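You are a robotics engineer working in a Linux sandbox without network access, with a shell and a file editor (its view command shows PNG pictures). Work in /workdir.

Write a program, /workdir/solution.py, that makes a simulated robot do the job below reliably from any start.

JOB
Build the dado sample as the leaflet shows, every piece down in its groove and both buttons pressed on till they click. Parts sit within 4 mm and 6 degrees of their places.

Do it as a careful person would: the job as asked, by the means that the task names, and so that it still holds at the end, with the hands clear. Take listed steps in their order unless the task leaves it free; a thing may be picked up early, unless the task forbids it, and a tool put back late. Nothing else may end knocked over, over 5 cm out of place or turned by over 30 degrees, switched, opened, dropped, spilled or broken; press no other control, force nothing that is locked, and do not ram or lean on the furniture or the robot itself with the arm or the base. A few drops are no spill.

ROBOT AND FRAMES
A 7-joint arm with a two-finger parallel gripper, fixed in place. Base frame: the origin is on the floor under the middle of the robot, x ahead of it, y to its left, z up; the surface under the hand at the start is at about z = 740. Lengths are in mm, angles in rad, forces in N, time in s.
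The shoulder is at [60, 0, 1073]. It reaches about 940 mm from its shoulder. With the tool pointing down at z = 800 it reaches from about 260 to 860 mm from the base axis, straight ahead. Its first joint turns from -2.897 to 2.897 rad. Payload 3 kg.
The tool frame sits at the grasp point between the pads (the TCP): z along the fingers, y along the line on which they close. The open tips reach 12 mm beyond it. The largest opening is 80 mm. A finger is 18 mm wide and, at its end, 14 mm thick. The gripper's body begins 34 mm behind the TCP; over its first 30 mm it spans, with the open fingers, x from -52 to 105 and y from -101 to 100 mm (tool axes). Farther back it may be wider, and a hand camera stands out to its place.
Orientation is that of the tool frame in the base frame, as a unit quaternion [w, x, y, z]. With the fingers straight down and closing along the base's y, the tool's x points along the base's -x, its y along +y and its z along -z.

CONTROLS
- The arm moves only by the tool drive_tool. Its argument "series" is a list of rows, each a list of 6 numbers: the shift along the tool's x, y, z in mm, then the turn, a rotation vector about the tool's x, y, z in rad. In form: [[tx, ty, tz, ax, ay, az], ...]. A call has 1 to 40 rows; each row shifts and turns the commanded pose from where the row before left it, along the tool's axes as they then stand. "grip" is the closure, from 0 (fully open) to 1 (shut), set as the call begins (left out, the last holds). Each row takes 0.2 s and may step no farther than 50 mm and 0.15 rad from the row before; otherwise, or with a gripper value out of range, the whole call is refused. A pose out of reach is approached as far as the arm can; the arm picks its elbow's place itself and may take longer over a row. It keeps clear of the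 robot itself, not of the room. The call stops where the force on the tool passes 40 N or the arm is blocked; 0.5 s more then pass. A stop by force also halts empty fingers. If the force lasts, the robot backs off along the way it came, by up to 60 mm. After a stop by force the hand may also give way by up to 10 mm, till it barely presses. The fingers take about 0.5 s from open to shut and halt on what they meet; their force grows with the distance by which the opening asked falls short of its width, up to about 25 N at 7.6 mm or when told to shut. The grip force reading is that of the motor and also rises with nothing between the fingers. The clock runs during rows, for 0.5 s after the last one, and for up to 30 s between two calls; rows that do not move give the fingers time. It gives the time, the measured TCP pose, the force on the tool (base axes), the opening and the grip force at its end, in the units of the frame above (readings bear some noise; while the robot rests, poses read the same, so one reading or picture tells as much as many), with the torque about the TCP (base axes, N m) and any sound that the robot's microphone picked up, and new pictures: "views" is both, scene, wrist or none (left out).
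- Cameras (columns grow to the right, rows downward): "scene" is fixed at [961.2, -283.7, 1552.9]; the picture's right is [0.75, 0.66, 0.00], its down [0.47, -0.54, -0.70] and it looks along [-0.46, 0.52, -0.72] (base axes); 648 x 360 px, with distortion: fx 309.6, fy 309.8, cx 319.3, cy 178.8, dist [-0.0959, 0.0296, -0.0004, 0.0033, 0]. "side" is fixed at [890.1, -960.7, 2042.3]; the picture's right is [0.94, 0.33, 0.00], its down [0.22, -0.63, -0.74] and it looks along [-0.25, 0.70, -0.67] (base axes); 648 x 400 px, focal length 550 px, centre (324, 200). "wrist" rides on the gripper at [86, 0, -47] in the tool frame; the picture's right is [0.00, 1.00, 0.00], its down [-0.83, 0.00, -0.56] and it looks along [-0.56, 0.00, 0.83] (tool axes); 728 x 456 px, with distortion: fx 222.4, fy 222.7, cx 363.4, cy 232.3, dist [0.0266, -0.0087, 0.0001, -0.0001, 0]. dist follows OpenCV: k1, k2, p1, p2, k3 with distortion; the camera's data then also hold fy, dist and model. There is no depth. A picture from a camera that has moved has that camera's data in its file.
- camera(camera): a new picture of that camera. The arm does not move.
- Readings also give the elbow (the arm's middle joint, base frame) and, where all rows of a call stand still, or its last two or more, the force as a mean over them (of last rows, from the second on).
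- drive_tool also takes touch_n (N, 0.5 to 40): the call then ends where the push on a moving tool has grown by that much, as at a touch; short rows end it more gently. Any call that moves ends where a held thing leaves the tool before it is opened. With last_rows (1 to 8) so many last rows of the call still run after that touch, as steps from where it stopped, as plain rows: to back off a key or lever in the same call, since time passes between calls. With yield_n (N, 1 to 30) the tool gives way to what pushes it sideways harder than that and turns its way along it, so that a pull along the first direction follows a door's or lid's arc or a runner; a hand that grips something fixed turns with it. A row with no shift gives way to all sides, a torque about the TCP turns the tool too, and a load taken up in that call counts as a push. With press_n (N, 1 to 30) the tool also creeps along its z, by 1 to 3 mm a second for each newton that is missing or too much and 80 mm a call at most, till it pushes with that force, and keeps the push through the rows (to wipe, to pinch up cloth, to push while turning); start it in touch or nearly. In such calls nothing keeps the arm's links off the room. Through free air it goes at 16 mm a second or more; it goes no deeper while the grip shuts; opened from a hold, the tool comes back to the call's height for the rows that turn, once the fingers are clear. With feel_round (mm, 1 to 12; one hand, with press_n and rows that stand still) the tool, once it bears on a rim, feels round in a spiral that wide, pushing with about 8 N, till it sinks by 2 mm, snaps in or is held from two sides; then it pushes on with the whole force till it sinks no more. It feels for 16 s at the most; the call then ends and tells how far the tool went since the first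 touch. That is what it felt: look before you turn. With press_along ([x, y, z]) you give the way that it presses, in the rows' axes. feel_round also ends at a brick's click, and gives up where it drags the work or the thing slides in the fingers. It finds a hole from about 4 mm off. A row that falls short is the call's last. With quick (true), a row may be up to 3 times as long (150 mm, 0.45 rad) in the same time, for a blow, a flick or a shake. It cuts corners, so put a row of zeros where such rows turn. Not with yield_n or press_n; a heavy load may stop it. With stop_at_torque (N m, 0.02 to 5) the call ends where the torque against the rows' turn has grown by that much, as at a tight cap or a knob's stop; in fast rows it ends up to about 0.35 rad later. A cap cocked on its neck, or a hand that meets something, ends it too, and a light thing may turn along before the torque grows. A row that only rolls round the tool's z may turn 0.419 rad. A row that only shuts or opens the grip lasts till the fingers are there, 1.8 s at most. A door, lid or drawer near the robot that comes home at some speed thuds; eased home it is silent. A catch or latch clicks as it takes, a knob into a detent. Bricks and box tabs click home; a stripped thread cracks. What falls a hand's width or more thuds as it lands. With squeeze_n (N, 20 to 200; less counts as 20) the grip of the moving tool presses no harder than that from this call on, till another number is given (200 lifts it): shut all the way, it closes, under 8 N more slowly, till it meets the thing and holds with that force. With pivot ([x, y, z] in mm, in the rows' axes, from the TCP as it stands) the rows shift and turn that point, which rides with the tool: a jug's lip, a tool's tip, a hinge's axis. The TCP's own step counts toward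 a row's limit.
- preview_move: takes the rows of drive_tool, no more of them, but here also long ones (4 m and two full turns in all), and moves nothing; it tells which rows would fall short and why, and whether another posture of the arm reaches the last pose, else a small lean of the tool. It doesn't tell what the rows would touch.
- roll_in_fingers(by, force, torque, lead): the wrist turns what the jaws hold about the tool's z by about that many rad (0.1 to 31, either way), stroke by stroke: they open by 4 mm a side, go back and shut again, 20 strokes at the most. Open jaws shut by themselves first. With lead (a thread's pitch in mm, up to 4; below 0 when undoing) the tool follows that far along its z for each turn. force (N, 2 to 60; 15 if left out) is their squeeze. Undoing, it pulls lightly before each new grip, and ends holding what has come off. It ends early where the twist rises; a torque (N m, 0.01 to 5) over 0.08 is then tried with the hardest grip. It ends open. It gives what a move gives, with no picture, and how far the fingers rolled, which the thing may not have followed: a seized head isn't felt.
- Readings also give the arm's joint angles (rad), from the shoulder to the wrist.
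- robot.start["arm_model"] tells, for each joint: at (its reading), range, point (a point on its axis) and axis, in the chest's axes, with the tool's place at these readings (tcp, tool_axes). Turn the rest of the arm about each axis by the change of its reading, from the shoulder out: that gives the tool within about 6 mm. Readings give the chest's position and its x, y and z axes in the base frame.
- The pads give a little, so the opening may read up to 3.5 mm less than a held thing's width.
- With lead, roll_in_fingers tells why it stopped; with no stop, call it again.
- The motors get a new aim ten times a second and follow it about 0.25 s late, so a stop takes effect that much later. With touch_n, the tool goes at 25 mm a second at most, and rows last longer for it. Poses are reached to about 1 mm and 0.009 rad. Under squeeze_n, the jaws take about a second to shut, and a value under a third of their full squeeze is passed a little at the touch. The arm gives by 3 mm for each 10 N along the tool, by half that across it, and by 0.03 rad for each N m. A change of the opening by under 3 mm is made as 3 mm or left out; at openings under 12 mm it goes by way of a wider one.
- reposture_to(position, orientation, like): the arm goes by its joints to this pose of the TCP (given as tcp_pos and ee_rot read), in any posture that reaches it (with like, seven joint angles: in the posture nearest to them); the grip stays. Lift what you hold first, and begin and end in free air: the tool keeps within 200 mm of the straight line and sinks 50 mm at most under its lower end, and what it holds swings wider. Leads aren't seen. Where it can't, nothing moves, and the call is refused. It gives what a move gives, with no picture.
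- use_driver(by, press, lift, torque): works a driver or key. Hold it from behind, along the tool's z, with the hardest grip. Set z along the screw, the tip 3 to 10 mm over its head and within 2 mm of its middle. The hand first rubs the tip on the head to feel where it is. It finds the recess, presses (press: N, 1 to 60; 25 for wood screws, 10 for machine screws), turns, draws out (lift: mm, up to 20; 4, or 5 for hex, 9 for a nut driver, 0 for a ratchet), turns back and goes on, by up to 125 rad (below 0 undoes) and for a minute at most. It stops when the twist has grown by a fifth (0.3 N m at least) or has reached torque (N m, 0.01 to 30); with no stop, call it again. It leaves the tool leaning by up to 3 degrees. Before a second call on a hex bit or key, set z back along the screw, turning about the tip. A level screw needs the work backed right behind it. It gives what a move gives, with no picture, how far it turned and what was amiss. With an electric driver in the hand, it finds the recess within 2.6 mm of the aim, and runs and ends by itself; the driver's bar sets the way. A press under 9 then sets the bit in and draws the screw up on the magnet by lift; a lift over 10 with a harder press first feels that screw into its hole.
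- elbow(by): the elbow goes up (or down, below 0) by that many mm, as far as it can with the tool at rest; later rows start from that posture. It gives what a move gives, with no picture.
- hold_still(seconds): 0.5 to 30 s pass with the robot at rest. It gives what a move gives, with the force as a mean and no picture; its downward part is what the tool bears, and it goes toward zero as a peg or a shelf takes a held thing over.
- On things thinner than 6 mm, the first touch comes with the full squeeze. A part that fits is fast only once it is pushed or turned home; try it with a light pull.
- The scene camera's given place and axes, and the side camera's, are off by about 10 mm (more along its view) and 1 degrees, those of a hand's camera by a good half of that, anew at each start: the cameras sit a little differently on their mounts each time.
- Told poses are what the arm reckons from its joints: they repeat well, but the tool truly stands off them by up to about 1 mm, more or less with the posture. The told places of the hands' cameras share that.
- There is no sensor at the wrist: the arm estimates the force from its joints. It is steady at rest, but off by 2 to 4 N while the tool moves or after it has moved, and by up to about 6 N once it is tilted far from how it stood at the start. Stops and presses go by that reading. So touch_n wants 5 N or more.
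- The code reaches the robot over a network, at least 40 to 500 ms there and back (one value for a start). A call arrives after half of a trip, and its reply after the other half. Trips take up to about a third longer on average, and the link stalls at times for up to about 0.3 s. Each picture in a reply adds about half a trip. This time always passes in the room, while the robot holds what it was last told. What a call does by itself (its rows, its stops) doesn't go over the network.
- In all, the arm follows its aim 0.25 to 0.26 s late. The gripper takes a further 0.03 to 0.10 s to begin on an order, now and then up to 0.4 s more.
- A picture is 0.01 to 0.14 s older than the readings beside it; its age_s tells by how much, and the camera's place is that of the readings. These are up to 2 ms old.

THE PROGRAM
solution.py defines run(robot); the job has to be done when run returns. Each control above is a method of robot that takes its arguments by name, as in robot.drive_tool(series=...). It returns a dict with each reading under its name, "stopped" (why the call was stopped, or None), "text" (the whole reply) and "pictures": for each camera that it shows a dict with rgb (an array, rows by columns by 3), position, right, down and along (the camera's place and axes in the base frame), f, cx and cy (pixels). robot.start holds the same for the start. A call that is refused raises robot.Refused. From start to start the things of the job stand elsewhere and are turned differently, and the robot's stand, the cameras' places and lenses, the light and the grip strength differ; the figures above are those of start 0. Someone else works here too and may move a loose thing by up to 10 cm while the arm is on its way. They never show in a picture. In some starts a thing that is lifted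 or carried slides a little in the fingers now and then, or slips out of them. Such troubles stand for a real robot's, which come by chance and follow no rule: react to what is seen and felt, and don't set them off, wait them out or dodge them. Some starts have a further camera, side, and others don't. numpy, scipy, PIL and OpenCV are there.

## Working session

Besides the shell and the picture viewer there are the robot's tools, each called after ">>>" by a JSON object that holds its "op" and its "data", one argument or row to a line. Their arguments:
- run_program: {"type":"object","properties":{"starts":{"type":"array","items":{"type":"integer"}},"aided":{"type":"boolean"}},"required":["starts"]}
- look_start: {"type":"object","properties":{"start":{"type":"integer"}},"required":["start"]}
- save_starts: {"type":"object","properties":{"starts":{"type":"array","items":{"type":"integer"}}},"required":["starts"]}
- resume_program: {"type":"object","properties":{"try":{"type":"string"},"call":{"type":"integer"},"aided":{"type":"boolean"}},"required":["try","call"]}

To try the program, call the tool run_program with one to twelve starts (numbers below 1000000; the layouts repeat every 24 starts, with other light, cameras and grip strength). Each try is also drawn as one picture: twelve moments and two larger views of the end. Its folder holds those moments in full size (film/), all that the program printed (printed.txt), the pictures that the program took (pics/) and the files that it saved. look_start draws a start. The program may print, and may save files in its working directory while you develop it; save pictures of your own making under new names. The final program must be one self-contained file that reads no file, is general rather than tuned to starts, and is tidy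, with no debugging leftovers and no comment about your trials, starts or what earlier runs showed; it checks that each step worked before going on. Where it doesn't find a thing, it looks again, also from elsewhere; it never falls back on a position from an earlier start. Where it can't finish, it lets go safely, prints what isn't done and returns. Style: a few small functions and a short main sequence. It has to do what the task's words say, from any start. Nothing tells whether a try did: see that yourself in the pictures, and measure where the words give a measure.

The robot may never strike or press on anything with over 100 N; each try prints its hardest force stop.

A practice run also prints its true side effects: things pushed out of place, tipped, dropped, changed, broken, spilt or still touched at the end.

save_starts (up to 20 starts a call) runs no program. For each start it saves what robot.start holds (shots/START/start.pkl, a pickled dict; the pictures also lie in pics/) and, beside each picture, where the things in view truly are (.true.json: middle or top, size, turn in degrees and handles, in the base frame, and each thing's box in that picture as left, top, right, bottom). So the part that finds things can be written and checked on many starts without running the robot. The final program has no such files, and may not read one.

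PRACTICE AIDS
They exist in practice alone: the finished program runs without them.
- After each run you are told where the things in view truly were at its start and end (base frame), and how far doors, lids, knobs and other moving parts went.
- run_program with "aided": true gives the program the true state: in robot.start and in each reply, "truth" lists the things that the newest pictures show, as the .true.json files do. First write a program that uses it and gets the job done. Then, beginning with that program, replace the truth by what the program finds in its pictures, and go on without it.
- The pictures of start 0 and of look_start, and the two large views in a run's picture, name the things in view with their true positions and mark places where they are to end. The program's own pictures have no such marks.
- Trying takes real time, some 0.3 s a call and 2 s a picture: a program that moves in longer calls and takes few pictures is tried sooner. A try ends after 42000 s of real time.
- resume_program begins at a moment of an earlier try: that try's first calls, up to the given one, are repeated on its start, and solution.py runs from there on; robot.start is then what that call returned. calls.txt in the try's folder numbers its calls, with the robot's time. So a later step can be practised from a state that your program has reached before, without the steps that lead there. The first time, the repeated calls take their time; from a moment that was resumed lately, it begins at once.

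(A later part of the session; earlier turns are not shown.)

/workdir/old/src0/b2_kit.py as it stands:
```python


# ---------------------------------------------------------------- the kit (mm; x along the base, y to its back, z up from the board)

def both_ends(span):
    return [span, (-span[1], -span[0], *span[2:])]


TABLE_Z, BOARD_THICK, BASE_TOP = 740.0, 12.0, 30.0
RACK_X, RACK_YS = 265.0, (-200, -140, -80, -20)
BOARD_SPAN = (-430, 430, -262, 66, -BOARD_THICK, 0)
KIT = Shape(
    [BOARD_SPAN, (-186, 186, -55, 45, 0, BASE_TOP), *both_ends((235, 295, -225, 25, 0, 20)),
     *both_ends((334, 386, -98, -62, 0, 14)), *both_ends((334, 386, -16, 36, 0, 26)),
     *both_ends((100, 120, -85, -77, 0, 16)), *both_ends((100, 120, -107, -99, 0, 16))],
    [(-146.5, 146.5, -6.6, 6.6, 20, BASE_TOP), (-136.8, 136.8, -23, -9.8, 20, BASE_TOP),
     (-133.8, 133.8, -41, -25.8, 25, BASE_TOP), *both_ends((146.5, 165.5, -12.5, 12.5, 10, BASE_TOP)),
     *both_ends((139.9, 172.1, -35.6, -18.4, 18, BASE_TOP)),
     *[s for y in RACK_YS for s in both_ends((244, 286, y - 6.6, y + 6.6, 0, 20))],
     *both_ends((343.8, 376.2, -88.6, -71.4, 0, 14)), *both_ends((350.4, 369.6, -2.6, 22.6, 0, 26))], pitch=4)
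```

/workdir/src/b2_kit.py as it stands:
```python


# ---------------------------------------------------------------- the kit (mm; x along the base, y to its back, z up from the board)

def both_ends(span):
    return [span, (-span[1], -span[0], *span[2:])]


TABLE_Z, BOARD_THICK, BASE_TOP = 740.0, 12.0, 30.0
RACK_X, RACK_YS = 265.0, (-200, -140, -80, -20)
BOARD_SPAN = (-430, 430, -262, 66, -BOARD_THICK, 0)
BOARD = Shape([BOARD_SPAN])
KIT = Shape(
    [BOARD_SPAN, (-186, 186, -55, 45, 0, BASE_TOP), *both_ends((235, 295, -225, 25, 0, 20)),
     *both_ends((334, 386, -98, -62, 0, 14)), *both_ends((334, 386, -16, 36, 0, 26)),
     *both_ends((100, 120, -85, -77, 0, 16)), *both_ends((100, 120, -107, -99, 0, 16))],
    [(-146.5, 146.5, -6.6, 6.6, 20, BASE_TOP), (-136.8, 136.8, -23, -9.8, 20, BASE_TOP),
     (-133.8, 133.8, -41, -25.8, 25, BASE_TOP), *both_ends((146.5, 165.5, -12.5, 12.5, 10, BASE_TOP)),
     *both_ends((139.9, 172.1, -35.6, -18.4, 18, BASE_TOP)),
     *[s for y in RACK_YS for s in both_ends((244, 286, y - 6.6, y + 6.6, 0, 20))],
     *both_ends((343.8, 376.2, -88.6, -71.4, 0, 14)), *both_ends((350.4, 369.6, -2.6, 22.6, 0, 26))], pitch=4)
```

View /workdir/v/z.png

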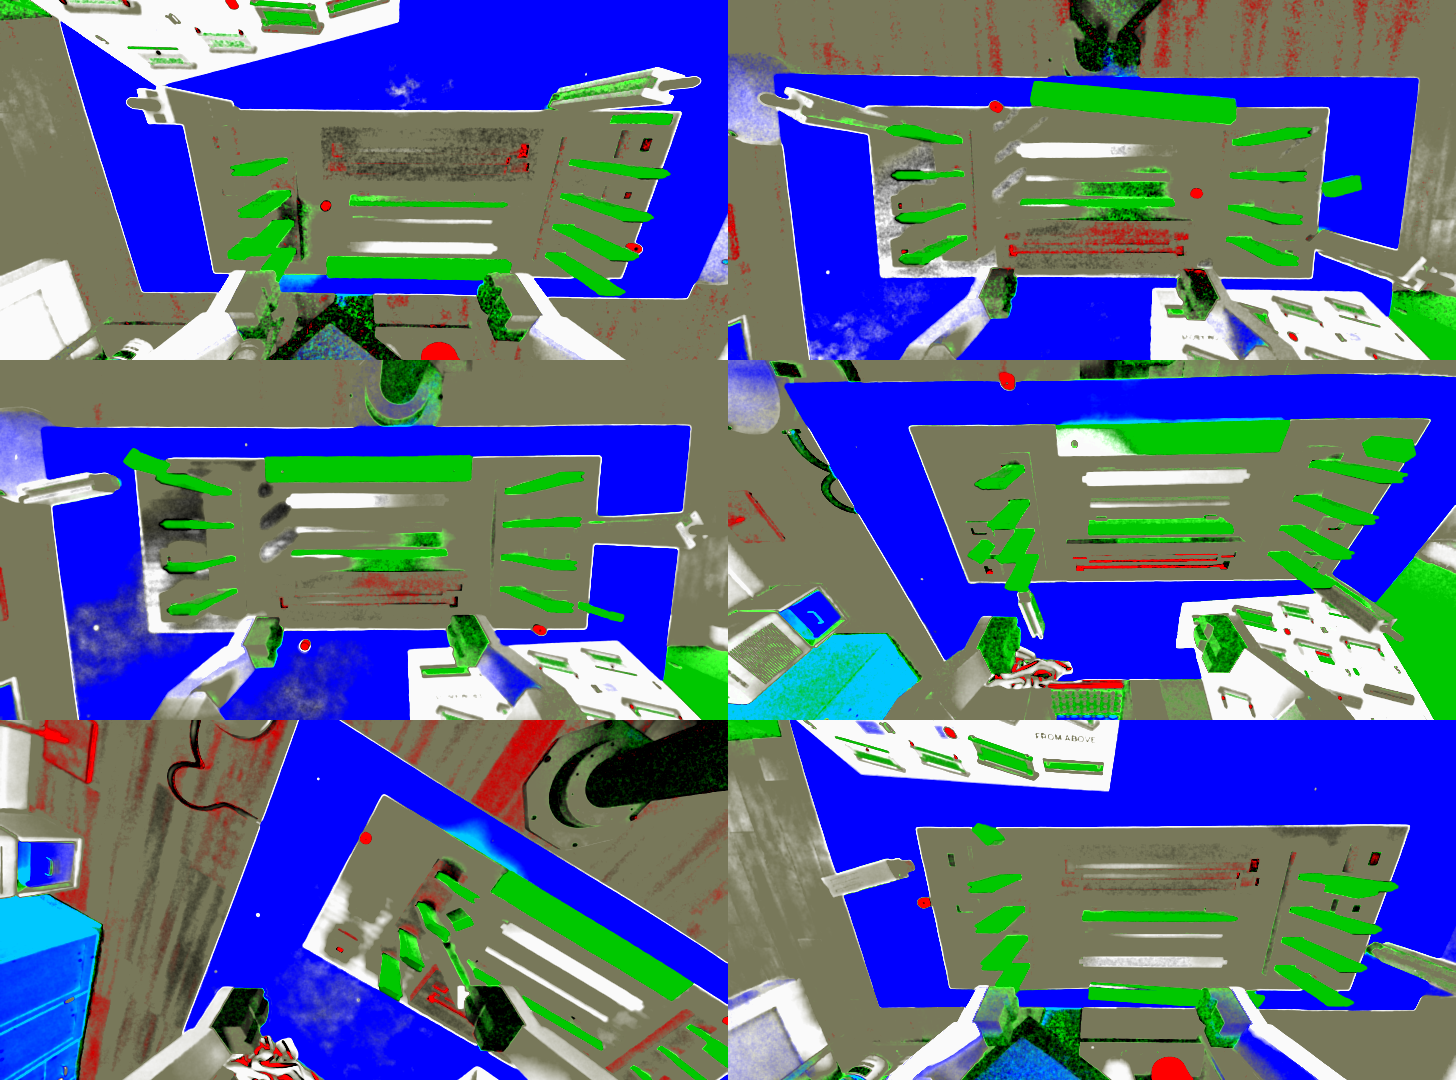

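```bash
cd /workdir && ls src && wc -l src/* && cat build.sh
```

```text
a_geom.py
b2_kit.py
b3_parts.py
b_shapes.py
c_arm.py
e_vision.py
f_find.py
g_arm.py
h_bench.py
  123 src/a_geom.py
   21 src/b2_kit.py
   58 src/b3_parts.py
   89 src/b_shapes.py
   81 src/c_arm.py
  153 src/e_vision.py
   29 src/f_find.py
   82 src/g_arm.py
  263 src/h_bench.py
  899 total
#!/bin/bash
# usage: build.sh main.py [more.py]  -> solution.py
cd /workdir; cat src/a_geom.py src/b_shapes.py src/b2_kit.py src/b3_parts.py src/c_arm.py src/e_vision.py src/f_find.py src/g_arm.py $(ls src/h_*.py src/i_*.py src/j_*.py 2>/dev/null) "$@" > solution.py; python -m py_compile solution.py
```

```bash
cd /workdir && cat src/a_geom.py src/b_shapes.py src/b2_kit.py src/b3_parts.py
```

```text
import itertools

import cv2
import numpy as np
from scipy import ndimage
from scipy.spatial import ConvexHull, cKDTree
from scipy.spatial.transform import Rotation

X, Y, Z = np.eye(3)


# ---------------------------------------------------------------- geometry

def unit(v):
    return v / np.linalg.norm(v, axis=-1, keepdims=True)


def frame(pos=(0, 0, 0), rot=None):
    """A 4x4 pose from a position and a rotation (matrix or rotation vector)."""
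    T = np.eye(4)
    T[:3, 3] = pos
    if rot is not None:
        rot = np.asarray(rot, float)
        T[:3, :3] = rot if rot.ndim == 2 else cv2.Rodrigues(rot)[0]
    return T


def turned(axis, degrees):
    return frame(rot=np.radians(degrees) * np.asarray(axis, float))


def shifted(T, by):
    return frame(by) @ T


def inv(T):
    return frame(-T[:3, :3].T @ T[:3, 3], T[:3, :3].T)


def apply(T, points):
    return np.asarray(points, float) @ T[:3, :3].T + T[:3, 3]


def rotvec(R):
    return Rotation.from_matrix(R[:3, :3]).as_rotvec()


def apart(A, B):
    """Distance (mm) and angle (degrees) between two poses."""
    return np.linalg.norm(A[:3, 3] - B[:3, 3]), np.degrees(np.linalg.norm(rotvec(inv(A) @ B)))


def between(A, B, mm=4.0, degrees=0.7):
    """Poses along the straight way from A (left out) to B."""
    dist, angle = apart(A, B)
    n = int(max(1, np.ceil(dist / mm), np.ceil(angle / degrees)))
    turn = rotvec(inv(A) @ B)
    return [frame(A[:3, 3] + (B[:3, 3] - A[:3, 3]) * k, (A @ frame(rot=turn * k))[:3, :3])
            for k in np.arange(1, n + 1) / n]


class Boxes:
    """A set of oriented boxes: middles c, axes R and half sizes h."""

    def __init__(self, c, R, h):
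        self.c, self.R, self.h = c, R, h

    @staticmethod
    def of(spans):
        """From rows of (x0, x1, y0, y1, z0, z1)."""
        s = np.array(spans, float).reshape(-1, 3, 2)
        return Boxes(s.mean(2), np.tile(np.eye(3), (len(s), 1, 1)), np.ptp(s, axis=2) / 2)

    @staticmethod
    def join(sets):
        sets = [Boxes.of([])] + list(sets)
        return Boxes(*(np.concatenate([getattr(s, k) for s in sets]) for k in "cRh"))

    def at(self, T):
        return Boxes(apply(T, self.c), T[:3, :3] @ self.R, self.h)

    def take(self, which):
        return Boxes(self.c[which], self.R[which], self.h[which])

    def grown(self, by):
        return Boxes(self.c, self.R, self.h + by)

    def corners(self):
        signs = np.array(list(itertools.product((-1, 1), repeat=3)))
        return (self.c[:, None] + np.einsum("bij,bkj->bki", self.R, signs * self.h[:, None])).reshape(-1, 3)

    def local(self, points):
        return np.einsum("bji,nbj->nbi", self.R, points[:, None] - self.c)

    def depth(self, points):
        """How far each point lies outside the boxes (below 0: inside)."""
        return (np.abs(self.local(points)) - self.h).max(2).min(1, initial=1e3)

    def hides(self, eye, points, slack=0.6):
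        """Which points have a box between them and the eye."""
        way, to_box = points - eye, self.c - eye
        reach = np.linalg.norm(way, axis=1)
        n, b = np.nonzero((to_box ** 2).sum(1) - (way @ to_box.T / reach[:, None]) ** 2 < (self.h ** 2).sum(1))
        start, way = self.local(eye[None])[0][b], np.einsum("nji,nj->ni", self.R[b], way[n]) + 1e-9
        low, high = (-self.h[b] - start) / way, (self.h[b] - start) / way
        inside = np.minimum(np.maximum(low, high).min(1), 1) - np.maximum(np.minimum(low, high).max(1), 0)
        return np.bincount(n[inside * reach[n] > slack], minlength=len(points)) > 0

    def gap(self, other, far=30.0):
        """The least distance to other boxes by separating axes (below 0: overlap), far at most."""
        spread = [np.einsum("bij,bj->bi", np.abs(s.R), s.h) for s in (self, other)]
        i, j = np.nonzero((np.abs(self.c[:, None] - other.c) - spread[0][:, None] - spread[1] < far).all(2))
        if not len(i):
            return far
        A, B = self.R[i].transpose(0, 2, 1), other.R[j].transpose(0, 2, 1)
        axes = np.concatenate([A, B, np.cross(A[:, :, None], B[:, None]).reshape(-1, 9, 3)], 1)
        size = np.linalg.norm(axes, axis=2)
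        span = np.abs(axes @ (self.c[i] - other.c[j])[:, :, None])
        span -= np.abs(axes @ self.R[i]) @ self.h[i][:, :, None] + np.abs(axes @ other.R[j]) @ other.h[j][:, :, None]
        return min(far, np.where(size > 1e-3, span[:, :, 0] / np.maximum(size, 1e-3), -1e9).max(1).min())


NOTHING = Boxes.of([])


# ---------------------------------------------------------------- shapes

def carve(spans, cuts):
    """Boxes that are left of the spans when the cuts are taken out."""
    spans = [np.array(s, float).reshape(3, 2) for s in spans]
    for cut in np.array(cuts, float).reshape(-1, 3, 2):
        left = []
        for s in spans:
            if (np.minimum(s[:, 1], cut[:, 1]) <= np.maximum(s[:, 0], cut[:, 0])).any():
                left.append(s)
                continue
            for axis, end in itertools.product((2, 1, 0), (0, 1)):
                if s[axis, 0] < cut[axis, end] < s[axis, 1]:
                    left.append(s.copy())
                    left[-1][axis, 1 - end] = s[axis, end] = cut[axis, end]
        spans = left
    return spans


def along_edge(a, b, pitch):
    n = int(np.clip(np.linalg.norm(b - a) / pitch, 1, 36))
    return a + (b - a) * ((np.arange(n) + 0.5) / n)[:, None]


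def prism(profile, half):
    """Corners of a (y, z) profile drawn out along x."""
    return [(x, y, z) for x in (-half, half) for y, z in profile]


def lathe(profile, sides=20):
    """Corners of a (radius, z) profile turned about z."""
    return [(r * np.cos(a), r * np.sin(a), z) for r, z in profile for a in np.arange(sides) * 2 * np.pi / sides]


class Shape:
    """A thing made of boxes less cuts, of convex hulls, and of round holes (x, y, z, radius, facing) drawn on it.

    It keeps points on its edges, each with the edge's way and the normals of the two faces that meet there.
    """

    def __init__(self, spans=(), cuts=(), hulls=(), holes=(), pitch=3.0):
        self.solid = Boxes.of(carve(spans, cuts))
        self.bulk = Boxes.join([self.solid, Boxes.of([np.c_[np.min(h, 0), np.max(h, 0)] for h in hulls])])
        rows = [*self._box_edges([*spans, *cuts], pitch), *self._hull_edges(hulls, pitch), *self._rims(holes)]
        self.points, self.ways, self.face_a, self.face_b = np.array(rows).transpose(1, 0, 2)
        self.crease = (self.face_a * self.face_b).sum(1) < 0.77
        self.corners = np.concatenate([self.solid.corners(), *hulls])
        self.corners = self.corners[ConvexHull(self.corners).vertices]
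        self.low, self.high = self.corners.min(0), self.corners.max(0)
        self.middle = (self.low + self.high) / 2
        self.outline = Boxes.of([np.c_[self.low, self.high]])

    def _box_edges(self, spans, pitch):
        quarters = np.array([(1, 1), (1, -1), (-1, -1), (-1, 1)])
        for s, k in itertools.product(np.array(spans, float).reshape(-1, 3, 2), range(3)):
            i, j = (k + 1) % 3, (k + 2) % 3
            across = np.eye(3)[[i, j]]
            for corner in itertools.product(s[i], s[j]):
                ends = np.array(corner) @ across + np.outer(s[k], np.eye(3)[k])
                for p in along_edge(*ends, pitch):
                    filled = self.solid.depth(p + 0.2 * quarters @ across) < 1e-6
                    if filled.sum() % 2:
                        out = -quarters[filled].sum(0)
                        yield p, np.eye(3)[k], out[0] * across[0], out[1] * across[1]

    def _hull_edges(self, hulls, pitch):
        for corners in hulls:
            hull = ConvexHull(corners)
            for f, k in itertools.product(range(len(hull.simplices)), range(3)):
                g = hull.neighbors[f, k]
                normals = hull.equations[[f, g], :3]
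                if f < g and normals[0] @ normals[1] < 0.9999:
                    a, b = hull.points[np.delete(hull.simplices[f], k)]
                    points = along_edge(a, b, pitch)
                    yield from ((p, unit(b - a), *normals) for p in points[self.solid.depth(points) > 0.1])

    @staticmethod
    def _rims(holes):
        for (x, y, z, r, facing), a in itertools.product(holes, np.arange(16) * np.pi / 8):
            out = np.array([np.cos(a), np.sin(a), 0])
            yield (x, y, z) + r * out, np.cross(Z, out), facing * Z, np.zeros(3)

    def facing(self, eye, index):
        """Those of the indexed edge points that show as an edge to an eye given in the shape's frame."""
        to_eye = unit(eye - self.points[index])
        a, b = (to_eye * self.face_a[index]).sum(1), (to_eye * self.face_b[index]).sum(1)
        return index[np.where(self.crease[index], np.maximum(a, b) > 0.05, a * b < 0)]


# ---------------------------------------------------------------- the kit (mm; x along the base, y to its back, z up from the board)

def both_ends(span):
    return [span, (-span[1], -span[0], *span[2:])]


TABLE_Z, BOARD_THICK, BASE_TOP = 740.0, 12.0, 30.0
RACK_X, RACK_YS = 265.0, (-200, -140, -80, -20)
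BOARD_SPAN = (-430, 430, -262, 66, -BOARD_THICK, 0)
BOARD = Shape([BOARD_SPAN])
KIT = Shape(
    [BOARD_SPAN, (-186, 186, -55, 45, 0, BASE_TOP), *both_ends((235, 295, -225, 25, 0, 20)),
     *both_ends((334, 386, -98, -62, 0, 14)), *both_ends((334, 386, -16, 36, 0, 26)),
     *both_ends((100, 120, -85, -77, 0, 16)), *both_ends((100, 120, -107, -99, 0, 16))],
    [(-146.5, 146.5, -6.6, 6.6, 20, BASE_TOP), (-136.8, 136.8, -23, -9.8, 20, BASE_TOP),
     (-133.8, 133.8, -41, -25.8, 25, BASE_TOP), *both_ends((146.5, 165.5, -12.5, 12.5, 10, BASE_TOP)),
     *both_ends((139.9, 172.1, -35.6, -18.4, 18, BASE_TOP)),
     *[s for y in RACK_YS for s in both_ends((244, 286, y - 6.6, y + 6.6, 0, 20))],
     *both_ends((343.8, 376.2, -88.6, -71.4, 0, 14)), *both_ends((350.4, 369.6, -2.6, 22.6, 0, 26))], pitch=4)


class Kind:
    """A sort of part. Its origin is the middle of its foot, z is up and its front looks to -y.

    alike: turns about its middle that leave it as it was. spots: x, y and z values of where the pads may sit.
    """

    def __init__(self, name, colour, shape, spots, alike=(), ups=None):
        self.name, self.colour, self.shape, self.spots, self.round = name, colour, shape, spots, name == "button"
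        self.alike = [np.eye(4)] + [self.about_middle(turn) for turn in alike]
        self.flips, size = [], shape.high - shape.low
        for R in Rotation.create_group("O").as_matrix():
            flip = self.about_middle(frame(rot=R))
            if np.abs(np.abs(R) @ size - size).max() < 6.5 and not any(self.same(flip, f) for f in self.flips):
                self.flips.append(flip)
        ups = ups or [turned(X, angle) for angle in (0, 90, 180, 270)] + [turned(Y, 90), turned(Y, 270)]
        self.faces = [up[:3, :3] for up in ups if np.abs(up[2, :3]) @ (shape.high - shape.low) < 265]

    def same(self, A, B, mm=3.0, degrees=10.0):
        """Whether two poses of such a part are as good as one."""
        A, B = (T @ frame(self.shape.middle) for T in (A, B))
        if self.round:
            return apart(A, B)[0] < mm and A[:3, 2] @ B[:3, 2] > np.cos(np.radians(degrees))
        return any(np.less(apart(A @ frame(rot=like[:3, :3]), B), (mm, degrees)).all() for like in self.alike)

    def about_middle(self, turn):
        return frame(self.shape.middle) @ turn @ frame(-self.shape.middle)


SHOE = Kind("shoe moulding", "cream",
            Shape(hulls=[prism([(7, 0), (-7, 0), (-7, 9), (-4.4, 14.4), (1.6, 18.3), (7, 19)], 133)]),
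            ((0,), (0,), (15.5, 11)))
SKIRTING = Kind("skirting board", "green", Shape(hulls=[prism([(6, 0), (-6, 0), (-6, 38.3), (2, 48), (6, 48)], 136)]),
                ((0,), (0,), (35, 24)))
POST = Kind("post", "cream",
            Shape([(-18, 18, -15, 15, 20, 150), (-9, 9, -12, 12, 0, 20)], both_ends((9, 18, -6.5, 6.5, 20, 150)),
                  [lathe([(5, 150), (5, 175.5), (3, 178)])], pitch=2),
            ((-10, 0, 10), (-7, 0, 7), (144, 120, 95)), [turned(Z, 180)])
PLINTH = Kind("plinth block", "green",
              Shape(hulls=[prism([(8, 0), (-8, 0), (-8, 59), (8, 59)], 15.5) + prism([(5, 62), (-5, 62)], 12.3)], pitch=2),
              ((-7, 0, 7), (-4, 0, 4), (52, 44, 31)), [turned(Z, 180)])
BEADBOARD = Kind("beadboard", "green",
                 Shape([(-20.2, 15.2, -6, 6, 0, 122), (15.2, 20.2, -1.9, 1.9, 0, 122)],
                       [(-20.2, -14.7, -2.6, 2.6, 0, 122)], pitch=2),
                 ((-7, -2, 4), (-5, 0, 5), (112, 100, 80, 61)), [turned(X, 180)])
TOP_RAIL = Kind("top rail", "cream",
                Shape([(-136.5, 136.5, -12, 12, 0, 28), (-145, 145, -5.5, 5.5, 14, 28)], [(-136.5, 136.5, -6.6, 6.6, 0, 10)]),
                ((0,), (0,), (16,)), [turned(Z, 180)])
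CHAIR_RAIL = Kind("chair rail", "green",
                  Shape(hulls=[prism([(18, 0), (-17, 0), (-28, 9.3), (-28, 14.3), (-23.7, 18), (18, 18)], 185)],
                        holes=[(x, 0, z, 5.8, up) for x in (-156, 156) for z, up in ((18, 1), (0, -1))]),
                  ((0,), (-5,), (12,)))
BUTTON = Kind("button", "red",
              Shape(hulls=[lathe([(11, 0), (11, 12.6), (10.6, 13.6), (7.4, 16.9), (6.5, 17.3)])], holes=[(0, 0, 0, 5, -1)]),
              ((0,), (0,), (11.5,)))
LEAFLET = Kind("leaflet", "white", Shape([(-210, 210, 0, 297, -2, 0), (-2, 2, -6, 0, -2, 0)], pitch=10), (),
               ups=[turned(X, 60)])
```

```bash
cd /workdir && cat src/c_arm.py src/e_vision.py src/f_find.py src/g_arm.py
```

```text
# ---------------------------------------------------------------- the arm

PALM = Boxes.of([(-21, 21, -102, 102, -46, -34), (-26, 26, -104, 104, -62, -46), (-32, 32, -104, 104, -105, -62),
                 (-52, -30, -18, 18, -84, -41), (70, 108, -18, 18, -80, -38), (20, 90, -8, 8, -108, -58),
                 (-45, 45, -45, 45, -165, -100), (-33, 33, -100, 0, -145, -100)])


def finger_boxes(opening):
    rows = []
    for side in (-1, 1):
        for half, inner, outer, z0, z1 in ((9, 0, 14.5, -6, 12), (10, 1, 21, -16, -6), (10.5, 3, 27, -36, -16)):
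            rows.append((-half, half, side * (opening / 2 + inner), side * (opening / 2 + outer), z0, z1))
    return Boxes.of(rows)


def hand_boxes(opening):
    return Boxes.join([PALM, finger_boxes(opening)])


class Kinematics:
    """The arm's joints, from the model that the robot tells."""

    def __init__(self, start):
        model = start["arm_model"]
        chest = frame(start["chest position"], np.array(start["chest axes"]).T)
        self.at = np.array(model["at"])
        self.low, self.high = np.array(model["range"]).T
        self.points = apply(chest, model["point"])
        self.axes = unit(np.array(model["axis"]) @ chest[:3, :3].T)
        self.tool = chest @ frame(model["tcp"], Rotation.from_matrix(np.array(model["tool_axes"]).T).as_matrix())

    def chain(self, q):
        """The tool's pose and each joint's point and axis."""
        T, points, axes = np.eye(4), [], []
        for p, a, angle in zip(self.points, self.axes, q - self.at):
            points.append(T[:3, :3] @ p + T[:3, 3])
            axes.append(T[:3, :3] @ a)
            step = frame(rot=a * angle)
            step[:3, 3] = p - step[:3, :3] @ p
            T = T @ step
        return T @ self.tool, np.array(points), np.array(axes)

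    def margin(self, q):
        return min((q - self.low).min(), (self.high - q).min())

    def solve(self, goal, q, rounds=40):
        """Joint angles near q that reach the goal, drawn off their limits; None if there are none."""
        q = np.array(q, float)
        for k in range(rounds):
            T, points, axes = self.chain(q)
            miss = np.r_[(goal[:3, 3] - T[:3, 3]) / 300, cv2.Rodrigues(goal[:3, :3] @ T[:3, :3].T)[0][:, 0]]
            if np.abs(miss).max() < 2e-3 and k >= rounds // 4:
                return q
            J = np.r_[np.cross(axes, T[:3, 3] - points).T / 300, axes.T]
            back = J.T @ np.linalg.inv(J @ J.T + 1e-3 * np.eye(6))
            ease = np.maximum(self.low + 0.4 - q, 0) - np.maximum(q - self.high + 0.4, 0)
            ease[2] -= 0.2 * q[2]
            step = back @ miss + (ease - back @ J @ ease) * (k < rounds // 2)
            q = np.clip(q + step / max(1, np.abs(step).max() / 0.5), self.low, self.high)
        return None

    def posture(self, goal):
        """The elbow-up joint angles for a tool pose, or None."""
        wrist = apply(goal, (0, 0, -200))
        q = np.array([np.arctan2(wrist[1], wrist[0] - self.points[0, 0]), 0.3, 0, 1.9, 0, 0.95, 0])
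        twist = (inv(self.chain(q)[0]) @ goal)[:3, :3]
        roll = np.arctan2(twist[1, 0] - twist[0, 1], twist[0, 0] + twist[1, 1])
        middle = (self.low[6] + self.high[6]) / 2
        q[6] = np.clip((roll - middle + np.pi) % (2 * np.pi) - np.pi + middle, self.low[6], self.high[6])
        return self.solve(goal, q)

    def links(self, q):
        """Boxes round the wrist and the forearm."""
        T, points, axes = self.chain(q)
        head, forearm = apply(T, (0, 0, -207)), unit(np.cross(axes[5], axes[4]))
        wrist_axes = np.c_[np.cross(axes[5], axes[6]), axes[5], axes[6]]
        return Boxes(np.array([head, points[5], points[5] - 130 * axes[4]]),
                     np.array([wrist_axes, wrist_axes, np.c_[forearm, axes[4], axes[5]]]),
                     np.array([(48, 65, 58), (52, 95, 55), (58, 170, 105)], float))


# ---------------------------------------------------------------- seeing

def camera_pose(data):
    return frame(data["position"], Rotation.from_matrix(np.c_[data["right"], data["down"], data["along"]]).as_matrix())


def sample(image, px):
    """The image's values at these pixels."""
    flat = px.reshape(-1, 2).astype(np.float32)
    padded = np.resize(flat, (len(flat) // 1024 * 1024 + 1024, 2)).reshape(-1, 1024, 2)
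    values = cv2.remap(image, padded, None, cv2.INTER_LINEAR, borderMode=cv2.BORDER_REPLICATE)
    return values.reshape(-1, *image.shape[2:])[:len(flat)].reshape(px.shape[:-1] + image.shape[2:])


class Picture:
    """A picture, its camera's pose, and the boxes of the hand that stand in its view."""

    def __init__(self, data, blockers=NOTHING):
        self.pose, self.blockers = camera_pose(data), blockers
        self.focal = np.array([data["f"], data.get("fy", data["f"])])
        self.centre = np.array([data["cx"], data["cy"]], float)
        self.dist = np.array(data.get("dist", np.zeros(5)), float)
        self.rgb = np.ascontiguousarray(data["rgb"])
        self.size = np.array(self.rgb.shape[1::-1])
        self.smooth = cv2.GaussianBlur(self.rgb.astype(np.float32), (0, 0), 0.6)

    def project(self, points):
        """Pixels of points in the base frame, and which of them lie in the picture."""
        to_camera = inv(self.pose).astype(points.dtype)
        x, y, z = to_camera[:3, :3] @ points.reshape(-1, 3).T + to_camera[:3, 3:]
        x, y = x / np.maximum(z, 1), y / np.maximum(z, 1)
        r2 = np.minimum(x * x + y * y, 4)
        k1, k2, p1, p2, k3 = self.dist.tolist()
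        stretch = 1 + r2 * (k1 + r2 * (k2 + r2 * k3)) + 2 * (p1 * y + p2 * x)
        (fx, fy), (cx, cy), (width, height) = self.focal.tolist(), self.centre.tolist(), self.size.tolist()
        u, v = (x * stretch + p2 * r2) * fx + cx, (y * stretch + p1 * r2) * fy + cy
        seen = (z > 1) & (r2 < 2.9) & (u > 4) & (v > 4) & (u < width - 5) & (v < height - 5)
        return np.stack([u, v], 1).reshape(*points.shape[:-1], 2), seen.reshape(points.shape[:-1])

    def rays(self, px):
        """The directions, in the base frame, in which these pixels look."""
        flat = cv2.undistortPoints(((px - self.centre) / self.focal).reshape(-1, 1, 2), np.eye(3), self.dist)
        return unit(np.c_[flat[:, 0], np.ones(len(flat))]).reshape(*px.shape[:-1], 3) @ self.pose[:3, :3].T

    def render(self, boxes):
        """For each pixel the distance to the nearest of the boxes, and the number of the face hit: three to a box."""
        rays = self.rays(np.stack(np.meshgrid(*(np.arange(0.5, n, 2) for n in self.size)), -1))
        depth, number = np.full(rays.shape[:2], 1e4), np.full(rays.shape[:2], -1)
        corners, starts = boxes.corners().reshape(-1, 8, 3), boxes.local(self.pose[None, :3, 3])[0]
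        ahead = ((corners - self.pose[:3, 3]) @ self.pose[:3, 2]).min(1) > 5
        for k, px in enumerate(self.project(corners)[0] / 2):
            (x0, y0), (x1, y1) = np.clip([px.min(0) - 4, px.max(0) + 5], 0, 1e4).astype(int)
            window = np.s_[y0:y1, x0:x1] if ahead[k] else np.s_[:, :]
            way = np.moveaxis(rays[window] @ boxes.R[k], 2, 0) + 1e-9
            middle, half = -starts[k][:, None, None] / way, boxes.h[k][:, None, None] / np.abs(way)
            enter = (middle - half).max(0)
            hit = (enter < (middle + half).min(0)) & (enter > 0) & (enter < depth[window])
            depth[window][hit], number[window][hit] = enter[hit], 3 * k + (middle - half).argmax(0)[hit]
        return (image.repeat(2, 0).repeat(2, 1)[:self.size[1], :self.size[0]] for image in (depth, number))

    def edge_near(self, px, normal, reach):
        """The distance along the normal to the likeliest edge, and that edge's strength (0: none)."""
        steps = np.arange(-reach - 1, reach + 1.01, 0.5)
        side = normal[:, ::-1] * (1, -1)
        line = px[:, None] + steps[:, None] * normal[:, None]
        colour = sum(sample(self.smooth, line + k * side[:, None]) for k in (-1, 0, 1)) / 3
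        slope = np.linalg.norm(colour[:, 2:] - colour[:, :-2], axis=2)
        before, peak, after = slope[:, :-2], slope[:, 1:-1], slope[:, 2:]
        strength = peak / (0.05 * colour.mean((1, 2))[:, None] + 3) * ((peak >= before) & (peak > after))
        k = (np.minimum(strength, 3) ** 0.7 * np.exp(-(steps[2:-2] / reach) ** 2)).argmax(1)
        before, peak, after, strength = (a[np.arange(len(k)), k] for a in (before, peak, after, strength))
        shift = 0.25 * (after - before) / np.maximum(2 * peak - before - after, 1e-6)
        return steps[2:-2][k] + np.clip(shift, -0.25, 0.25), strength


class Edges:
    """The edge points of some bodies (shape, pose) that a picture can show, in the base frame."""

    def __init__(self, picture, bodies, hiders=NOTHING):
        self.picture, eye, rows = picture, picture.pose[:3, 3], []
        for shape, pose in bodies:
            index = np.flatnonzero(picture.project(apply(pose, shape.points))[1])
            index = shape.facing(apply(inv(pose), eye), index)
            rows.append(np.c_[apply(pose, shape.points[index]), shape.ways[index] @ pose[:3, :3].T])
        rows = np.concatenate(rows)
        hiders = Boxes.join([hiders, picture.blockers, *(shape.solid.at(pose) for shape, pose in bodies)])
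        rows = rows[~hiders.hides(eye, rows[:, :3])]
        self.points, self.ways = rows[:, :3], rows[:, 3:]

    def measure(self, motion, reach):
        """With the bodies moved: offsets (px) to the picture's edges, their weights, the points and px per mm."""
        points = apply(motion, self.points)
        px = self.picture.project(points)[0]
        slopes = np.stack([self.picture.project(points + 0.1 * e)[0] - px for e in np.eye(3)], 2) / 0.1
        tangent = np.einsum("nij,nj->ni", slopes, self.ways @ motion[:3, :3].T)
        normal = unit(tangent[:, ::-1] * (1, -1) + 1e-9)
        offset, strength = self.picture.edge_near(px, normal, reach)
        weight = np.clip(strength - 0.6, 0, 1.5) / 1.5 / (1 + (offset / (0.3 * reach)) ** 2) ** 2
        return offset, weight, points, np.einsum("ni,nij->nj", normal, slopes)


def rates(pivot, points, push):
    """How the offsets change with a shift along and a turn about the pivot's axes."""
    push = push @ pivot[:3, :3]
    return np.c_[push, np.cross(apply(inv(pivot), points), push)]


def nudge(step):
    return frame(step[:3], step[3:])


def improve(total, spread, J, offset, weight):
    """A least-squares step for unknowns that have moved by total so far and are known to within spread."""
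    stiff = 1 / np.asarray(spread, float) ** 2
    return np.linalg.solve(J.T @ (J * weight[:, None]) + np.diag(stiff), J.T @ (weight * offset) - stiff * total)


def align(bodies, pictures, hiders, pivot, spread, reaches):
    """The motion that lays the bodies' edges on those in the pictures; spread is what it may be, about the pivot."""
    edges = [Edges(picture, bodies, hiders) for picture in pictures]
    total, motion = np.zeros(6), np.eye(4)
    for reach in reaches:
        offset, weight, points, push = map(np.concatenate, zip(*(e.measure(motion, reach) for e in edges)))
        total += improve(total, spread, rates(motion @ pivot, points, push), offset, weight)
        motion = pivot @ nudge(total) @ inv(pivot)
    return motion


def calibrate(pictures, kit, hiders=NOTHING, rough=True):
    """The correction of the hand camera's seat, the kit's pose, and how well its edges then show."""
    told, total = [picture.pose for picture in pictures], np.zeros(12)
    spread = (10, 10, 10, 0.02, 0.02, 0.02, 30, 30, 0.5, 0.001, 0.001, 0.05)
    for shape, reaches in [(BOARD, (30, 30, 24, 20, 16, 12, 10, 8, 6, 4))] * rough + [(KIT, (4, 3, 3, 2)), (KIT, (2, 1.5, 1.5))]:
        pose = kit @ nudge(total[6:])
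        edges = [Edges(picture, [(shape, pose)], hiders) for picture in pictures]
        for reach in reaches:
            now, rows = kit @ nudge(total[6:]), []
            for e in edges:
                offset, weight, points, push = e.measure(now @ inv(pose), reach)
                rows.append((np.c_[-rates(e.picture.pose, points, push), rates(now, points, push)], offset, weight))
            total += improve(total, spread, *map(np.concatenate, zip(*rows)))
            for picture, T in zip(pictures, told):
                picture.pose = T @ nudge(total[:6])
    for picture, T in zip(pictures, told):
        picture.pose = T
    return nudge(total[:6]), kit @ nudge(total[6:]), np.concatenate([row[2] for row in rows]).mean()


def support(bodies, pictures, hiders=NOTHING, reach=2.5):
    """For each edge point of the bodies that a picture can show, how well it does show (0 to 1)."""
    return np.concatenate([Edges(p, bodies, hiders).measure(np.eye(4), reach)[1] for p in pictures])


def spot_board(pictures):
    """The board's rough pose: a warm oblong with blue table all round it, its long side towards the robot."""
    cell = 10.0
    xs = np.arange(-1100, 1400, cell)
    ground = np.stack([*np.meshgrid(xs, xs), np.full((len(xs),) * 2, TABLE_Z + BOARD_THICK)], -1)
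    warmth, count = 0.0, 0.5
    for picture in pictures:
        px, seen = picture.project(ground)
        rgb = sample(picture.smooth, px)
        warmth = warmth + seen * np.tanh(12 * (rgb[..., 0] - rgb[..., 2]) / (rgb.sum(-1) + 60))
        count = count + seen
    warmth = (warmth / count).astype(np.float32)
    board = Boxes.of([BOARD_SPAN])
    dx, dy = np.meshgrid(*[np.arange(-52, 53) * cell] * 2)
    best = (-np.inf, None)
    for yaw in np.radians(np.arange(0, 180, 1.5)):
        out = np.maximum(np.abs(dx * np.cos(yaw) + dy * np.sin(yaw)) - board.h[0, 0],
                         np.abs(dy * np.cos(yaw) - dx * np.sin(yaw)) - board.h[0, 1])
        inside, rim, ring = out < 0, (out < 0) & (out > -40), (out > 0) & (out < 40)
        pattern = 0.5 * inside / inside.sum() + 0.5 * rim / rim.sum() - ring / ring.sum()
        score = cv2.filter2D(warmth, -1, pattern.astype(np.float32), borderType=cv2.BORDER_CONSTANT)
        if score.max() > best[0]:
            best = (score.max(), frame(ground.reshape(-1, 3)[score.argmax()], yaw * Z))
    score, middle = best
    if middle[:2, 1] @ middle[:2, 3] < 0:
        middle = middle @ turned(Z, 180)
    return middle @ frame((0, -board.c[0, 1], 0)), score


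def paced(poses, stride):
    """Some of the closely spaced poses, so that a move starts and ends gently, and a pause."""
    n = int(len(poses) / stride) + 1
    t = np.arange(1, n + 1) / n
    return [poses[int(k)] for k in np.ceil((3 - 2 * t) * t * t * len(poses) - 1e-9) - 1] + [poses[-1]]


class Arm:
    """The robot with what has been learnt of it: where its camera sits and how far its readings are off."""

    def __init__(self, robot):
        self.robot, self.reply, self.joints = robot, robot.start, Kinematics(robot.start)
        self.drift, self.mount = np.eye(4), np.eye(4)
        self.aim = self.told
        self.camera = inv(self.told) @ camera_pose(robot.start["pictures"]["wrist"])

    @property
    def told(self):
        w, x, y, z = self.reply["ee_rot"]
        return frame(self.reply["tcp_pos"], Rotation.from_quat([x, y, z, w]).as_matrix())

    @property
    def pose(self):
        return self.drift @ self.told

    @property
    def opening(self):
        return self.reply["gripper_width"]

    def drive(self, aims, **options):
        """Leads the commanded pose through the aims. False if a call was stopped."""
        poses = [self.aim]
        for aim in aims:
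            poses += between(poses[-1], aim, 48, 8.3)
        steps = [inv(a) @ b for a, b in zip(poses, poses[1:])]
        for k in range(0, len(steps), 40):
            rows = [[*step[:3, 3].tolist(), *rotvec(step).tolist()] for step in steps[k:k + 40]]
            self.reply = self.robot.drive_tool(series=rows, **options)
            self.aim = poses[k + len(rows)]
            if self.reply["stopped"] or apart(self.told, self.aim)[0] > 15:
                self.aim = self.told
                return False
        return True

    def follow(self, legs, stride=7, **options):
        return self.drive([inv(self.drift) @ pose for leg in legs for pose in paced(leg, stride)], **options)

    def picture(self):
        fingers = finger_boxes(self.opening).grown(3)
        data = self.robot.camera(camera="wrist")["pictures"]["wrist"]
        picture = Picture(data, Boxes.join([fingers, PALM.take([0])]).at(self.told))
        picture.pose = picture.pose @ self.mount
        return picture

    def looking(self, target, lean, bearing, distance):
        """The tool's pose that points the camera at a target, leaning from straight down towards a bearing."""
        view = turned(Z, bearing) @ turned(Y, -lean) @ frame(rot=np.c_[Y, X, -Z])
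        return frame(target) @ view @ frame((0, 0, -distance)) @ inv(self.camera)

    def legs_to(self, goal, height):
        """Up, across by the joints and down, as three lists of poses; None if the arm can't."""
        start = self.pose
        a, b = (shifted(T, (0, 0, max(0, height - T[2, 3]))) for T in (start, goal))
        qa, qb = self.joints.solve(a, self.reply["joint angles"]), self.joints.posture(b)
        if qa is None or qb is None:
            return None
        across = [a]
        for t in np.linspace(0, 1, int(np.abs(qb - qa).max() / 0.15) + 2)[1:-1]:
            across.append(self.joints.chain(qa + t * (qb - qa))[0])
            across[-1][2, 3] = a[2, 3] + t * (b[2, 3] - a[2, 3])
        return [between(start, a), sum((between(p, q) for p, q in zip(across, across[1:] + [b])), []), between(b, goal)]

    def travel(self, goal, obstacles, load=NOTHING):
        """Goes to the goal by the lowest way that keeps the hand and its load well clear."""
        body = Boxes.join([hand_boxes(self.opening), load])
        for height in np.arange(min(self.pose[2, 3], goal[2, 3]), TABLE_Z + 500, 20):
            legs = self.legs_to(goal, height)
            if legs and all(body.at(pose).gap(obstacles) > 25 for pose in legs[1][::4] + legs[1][-1:]):
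                return self.follow(legs)
        return False
```

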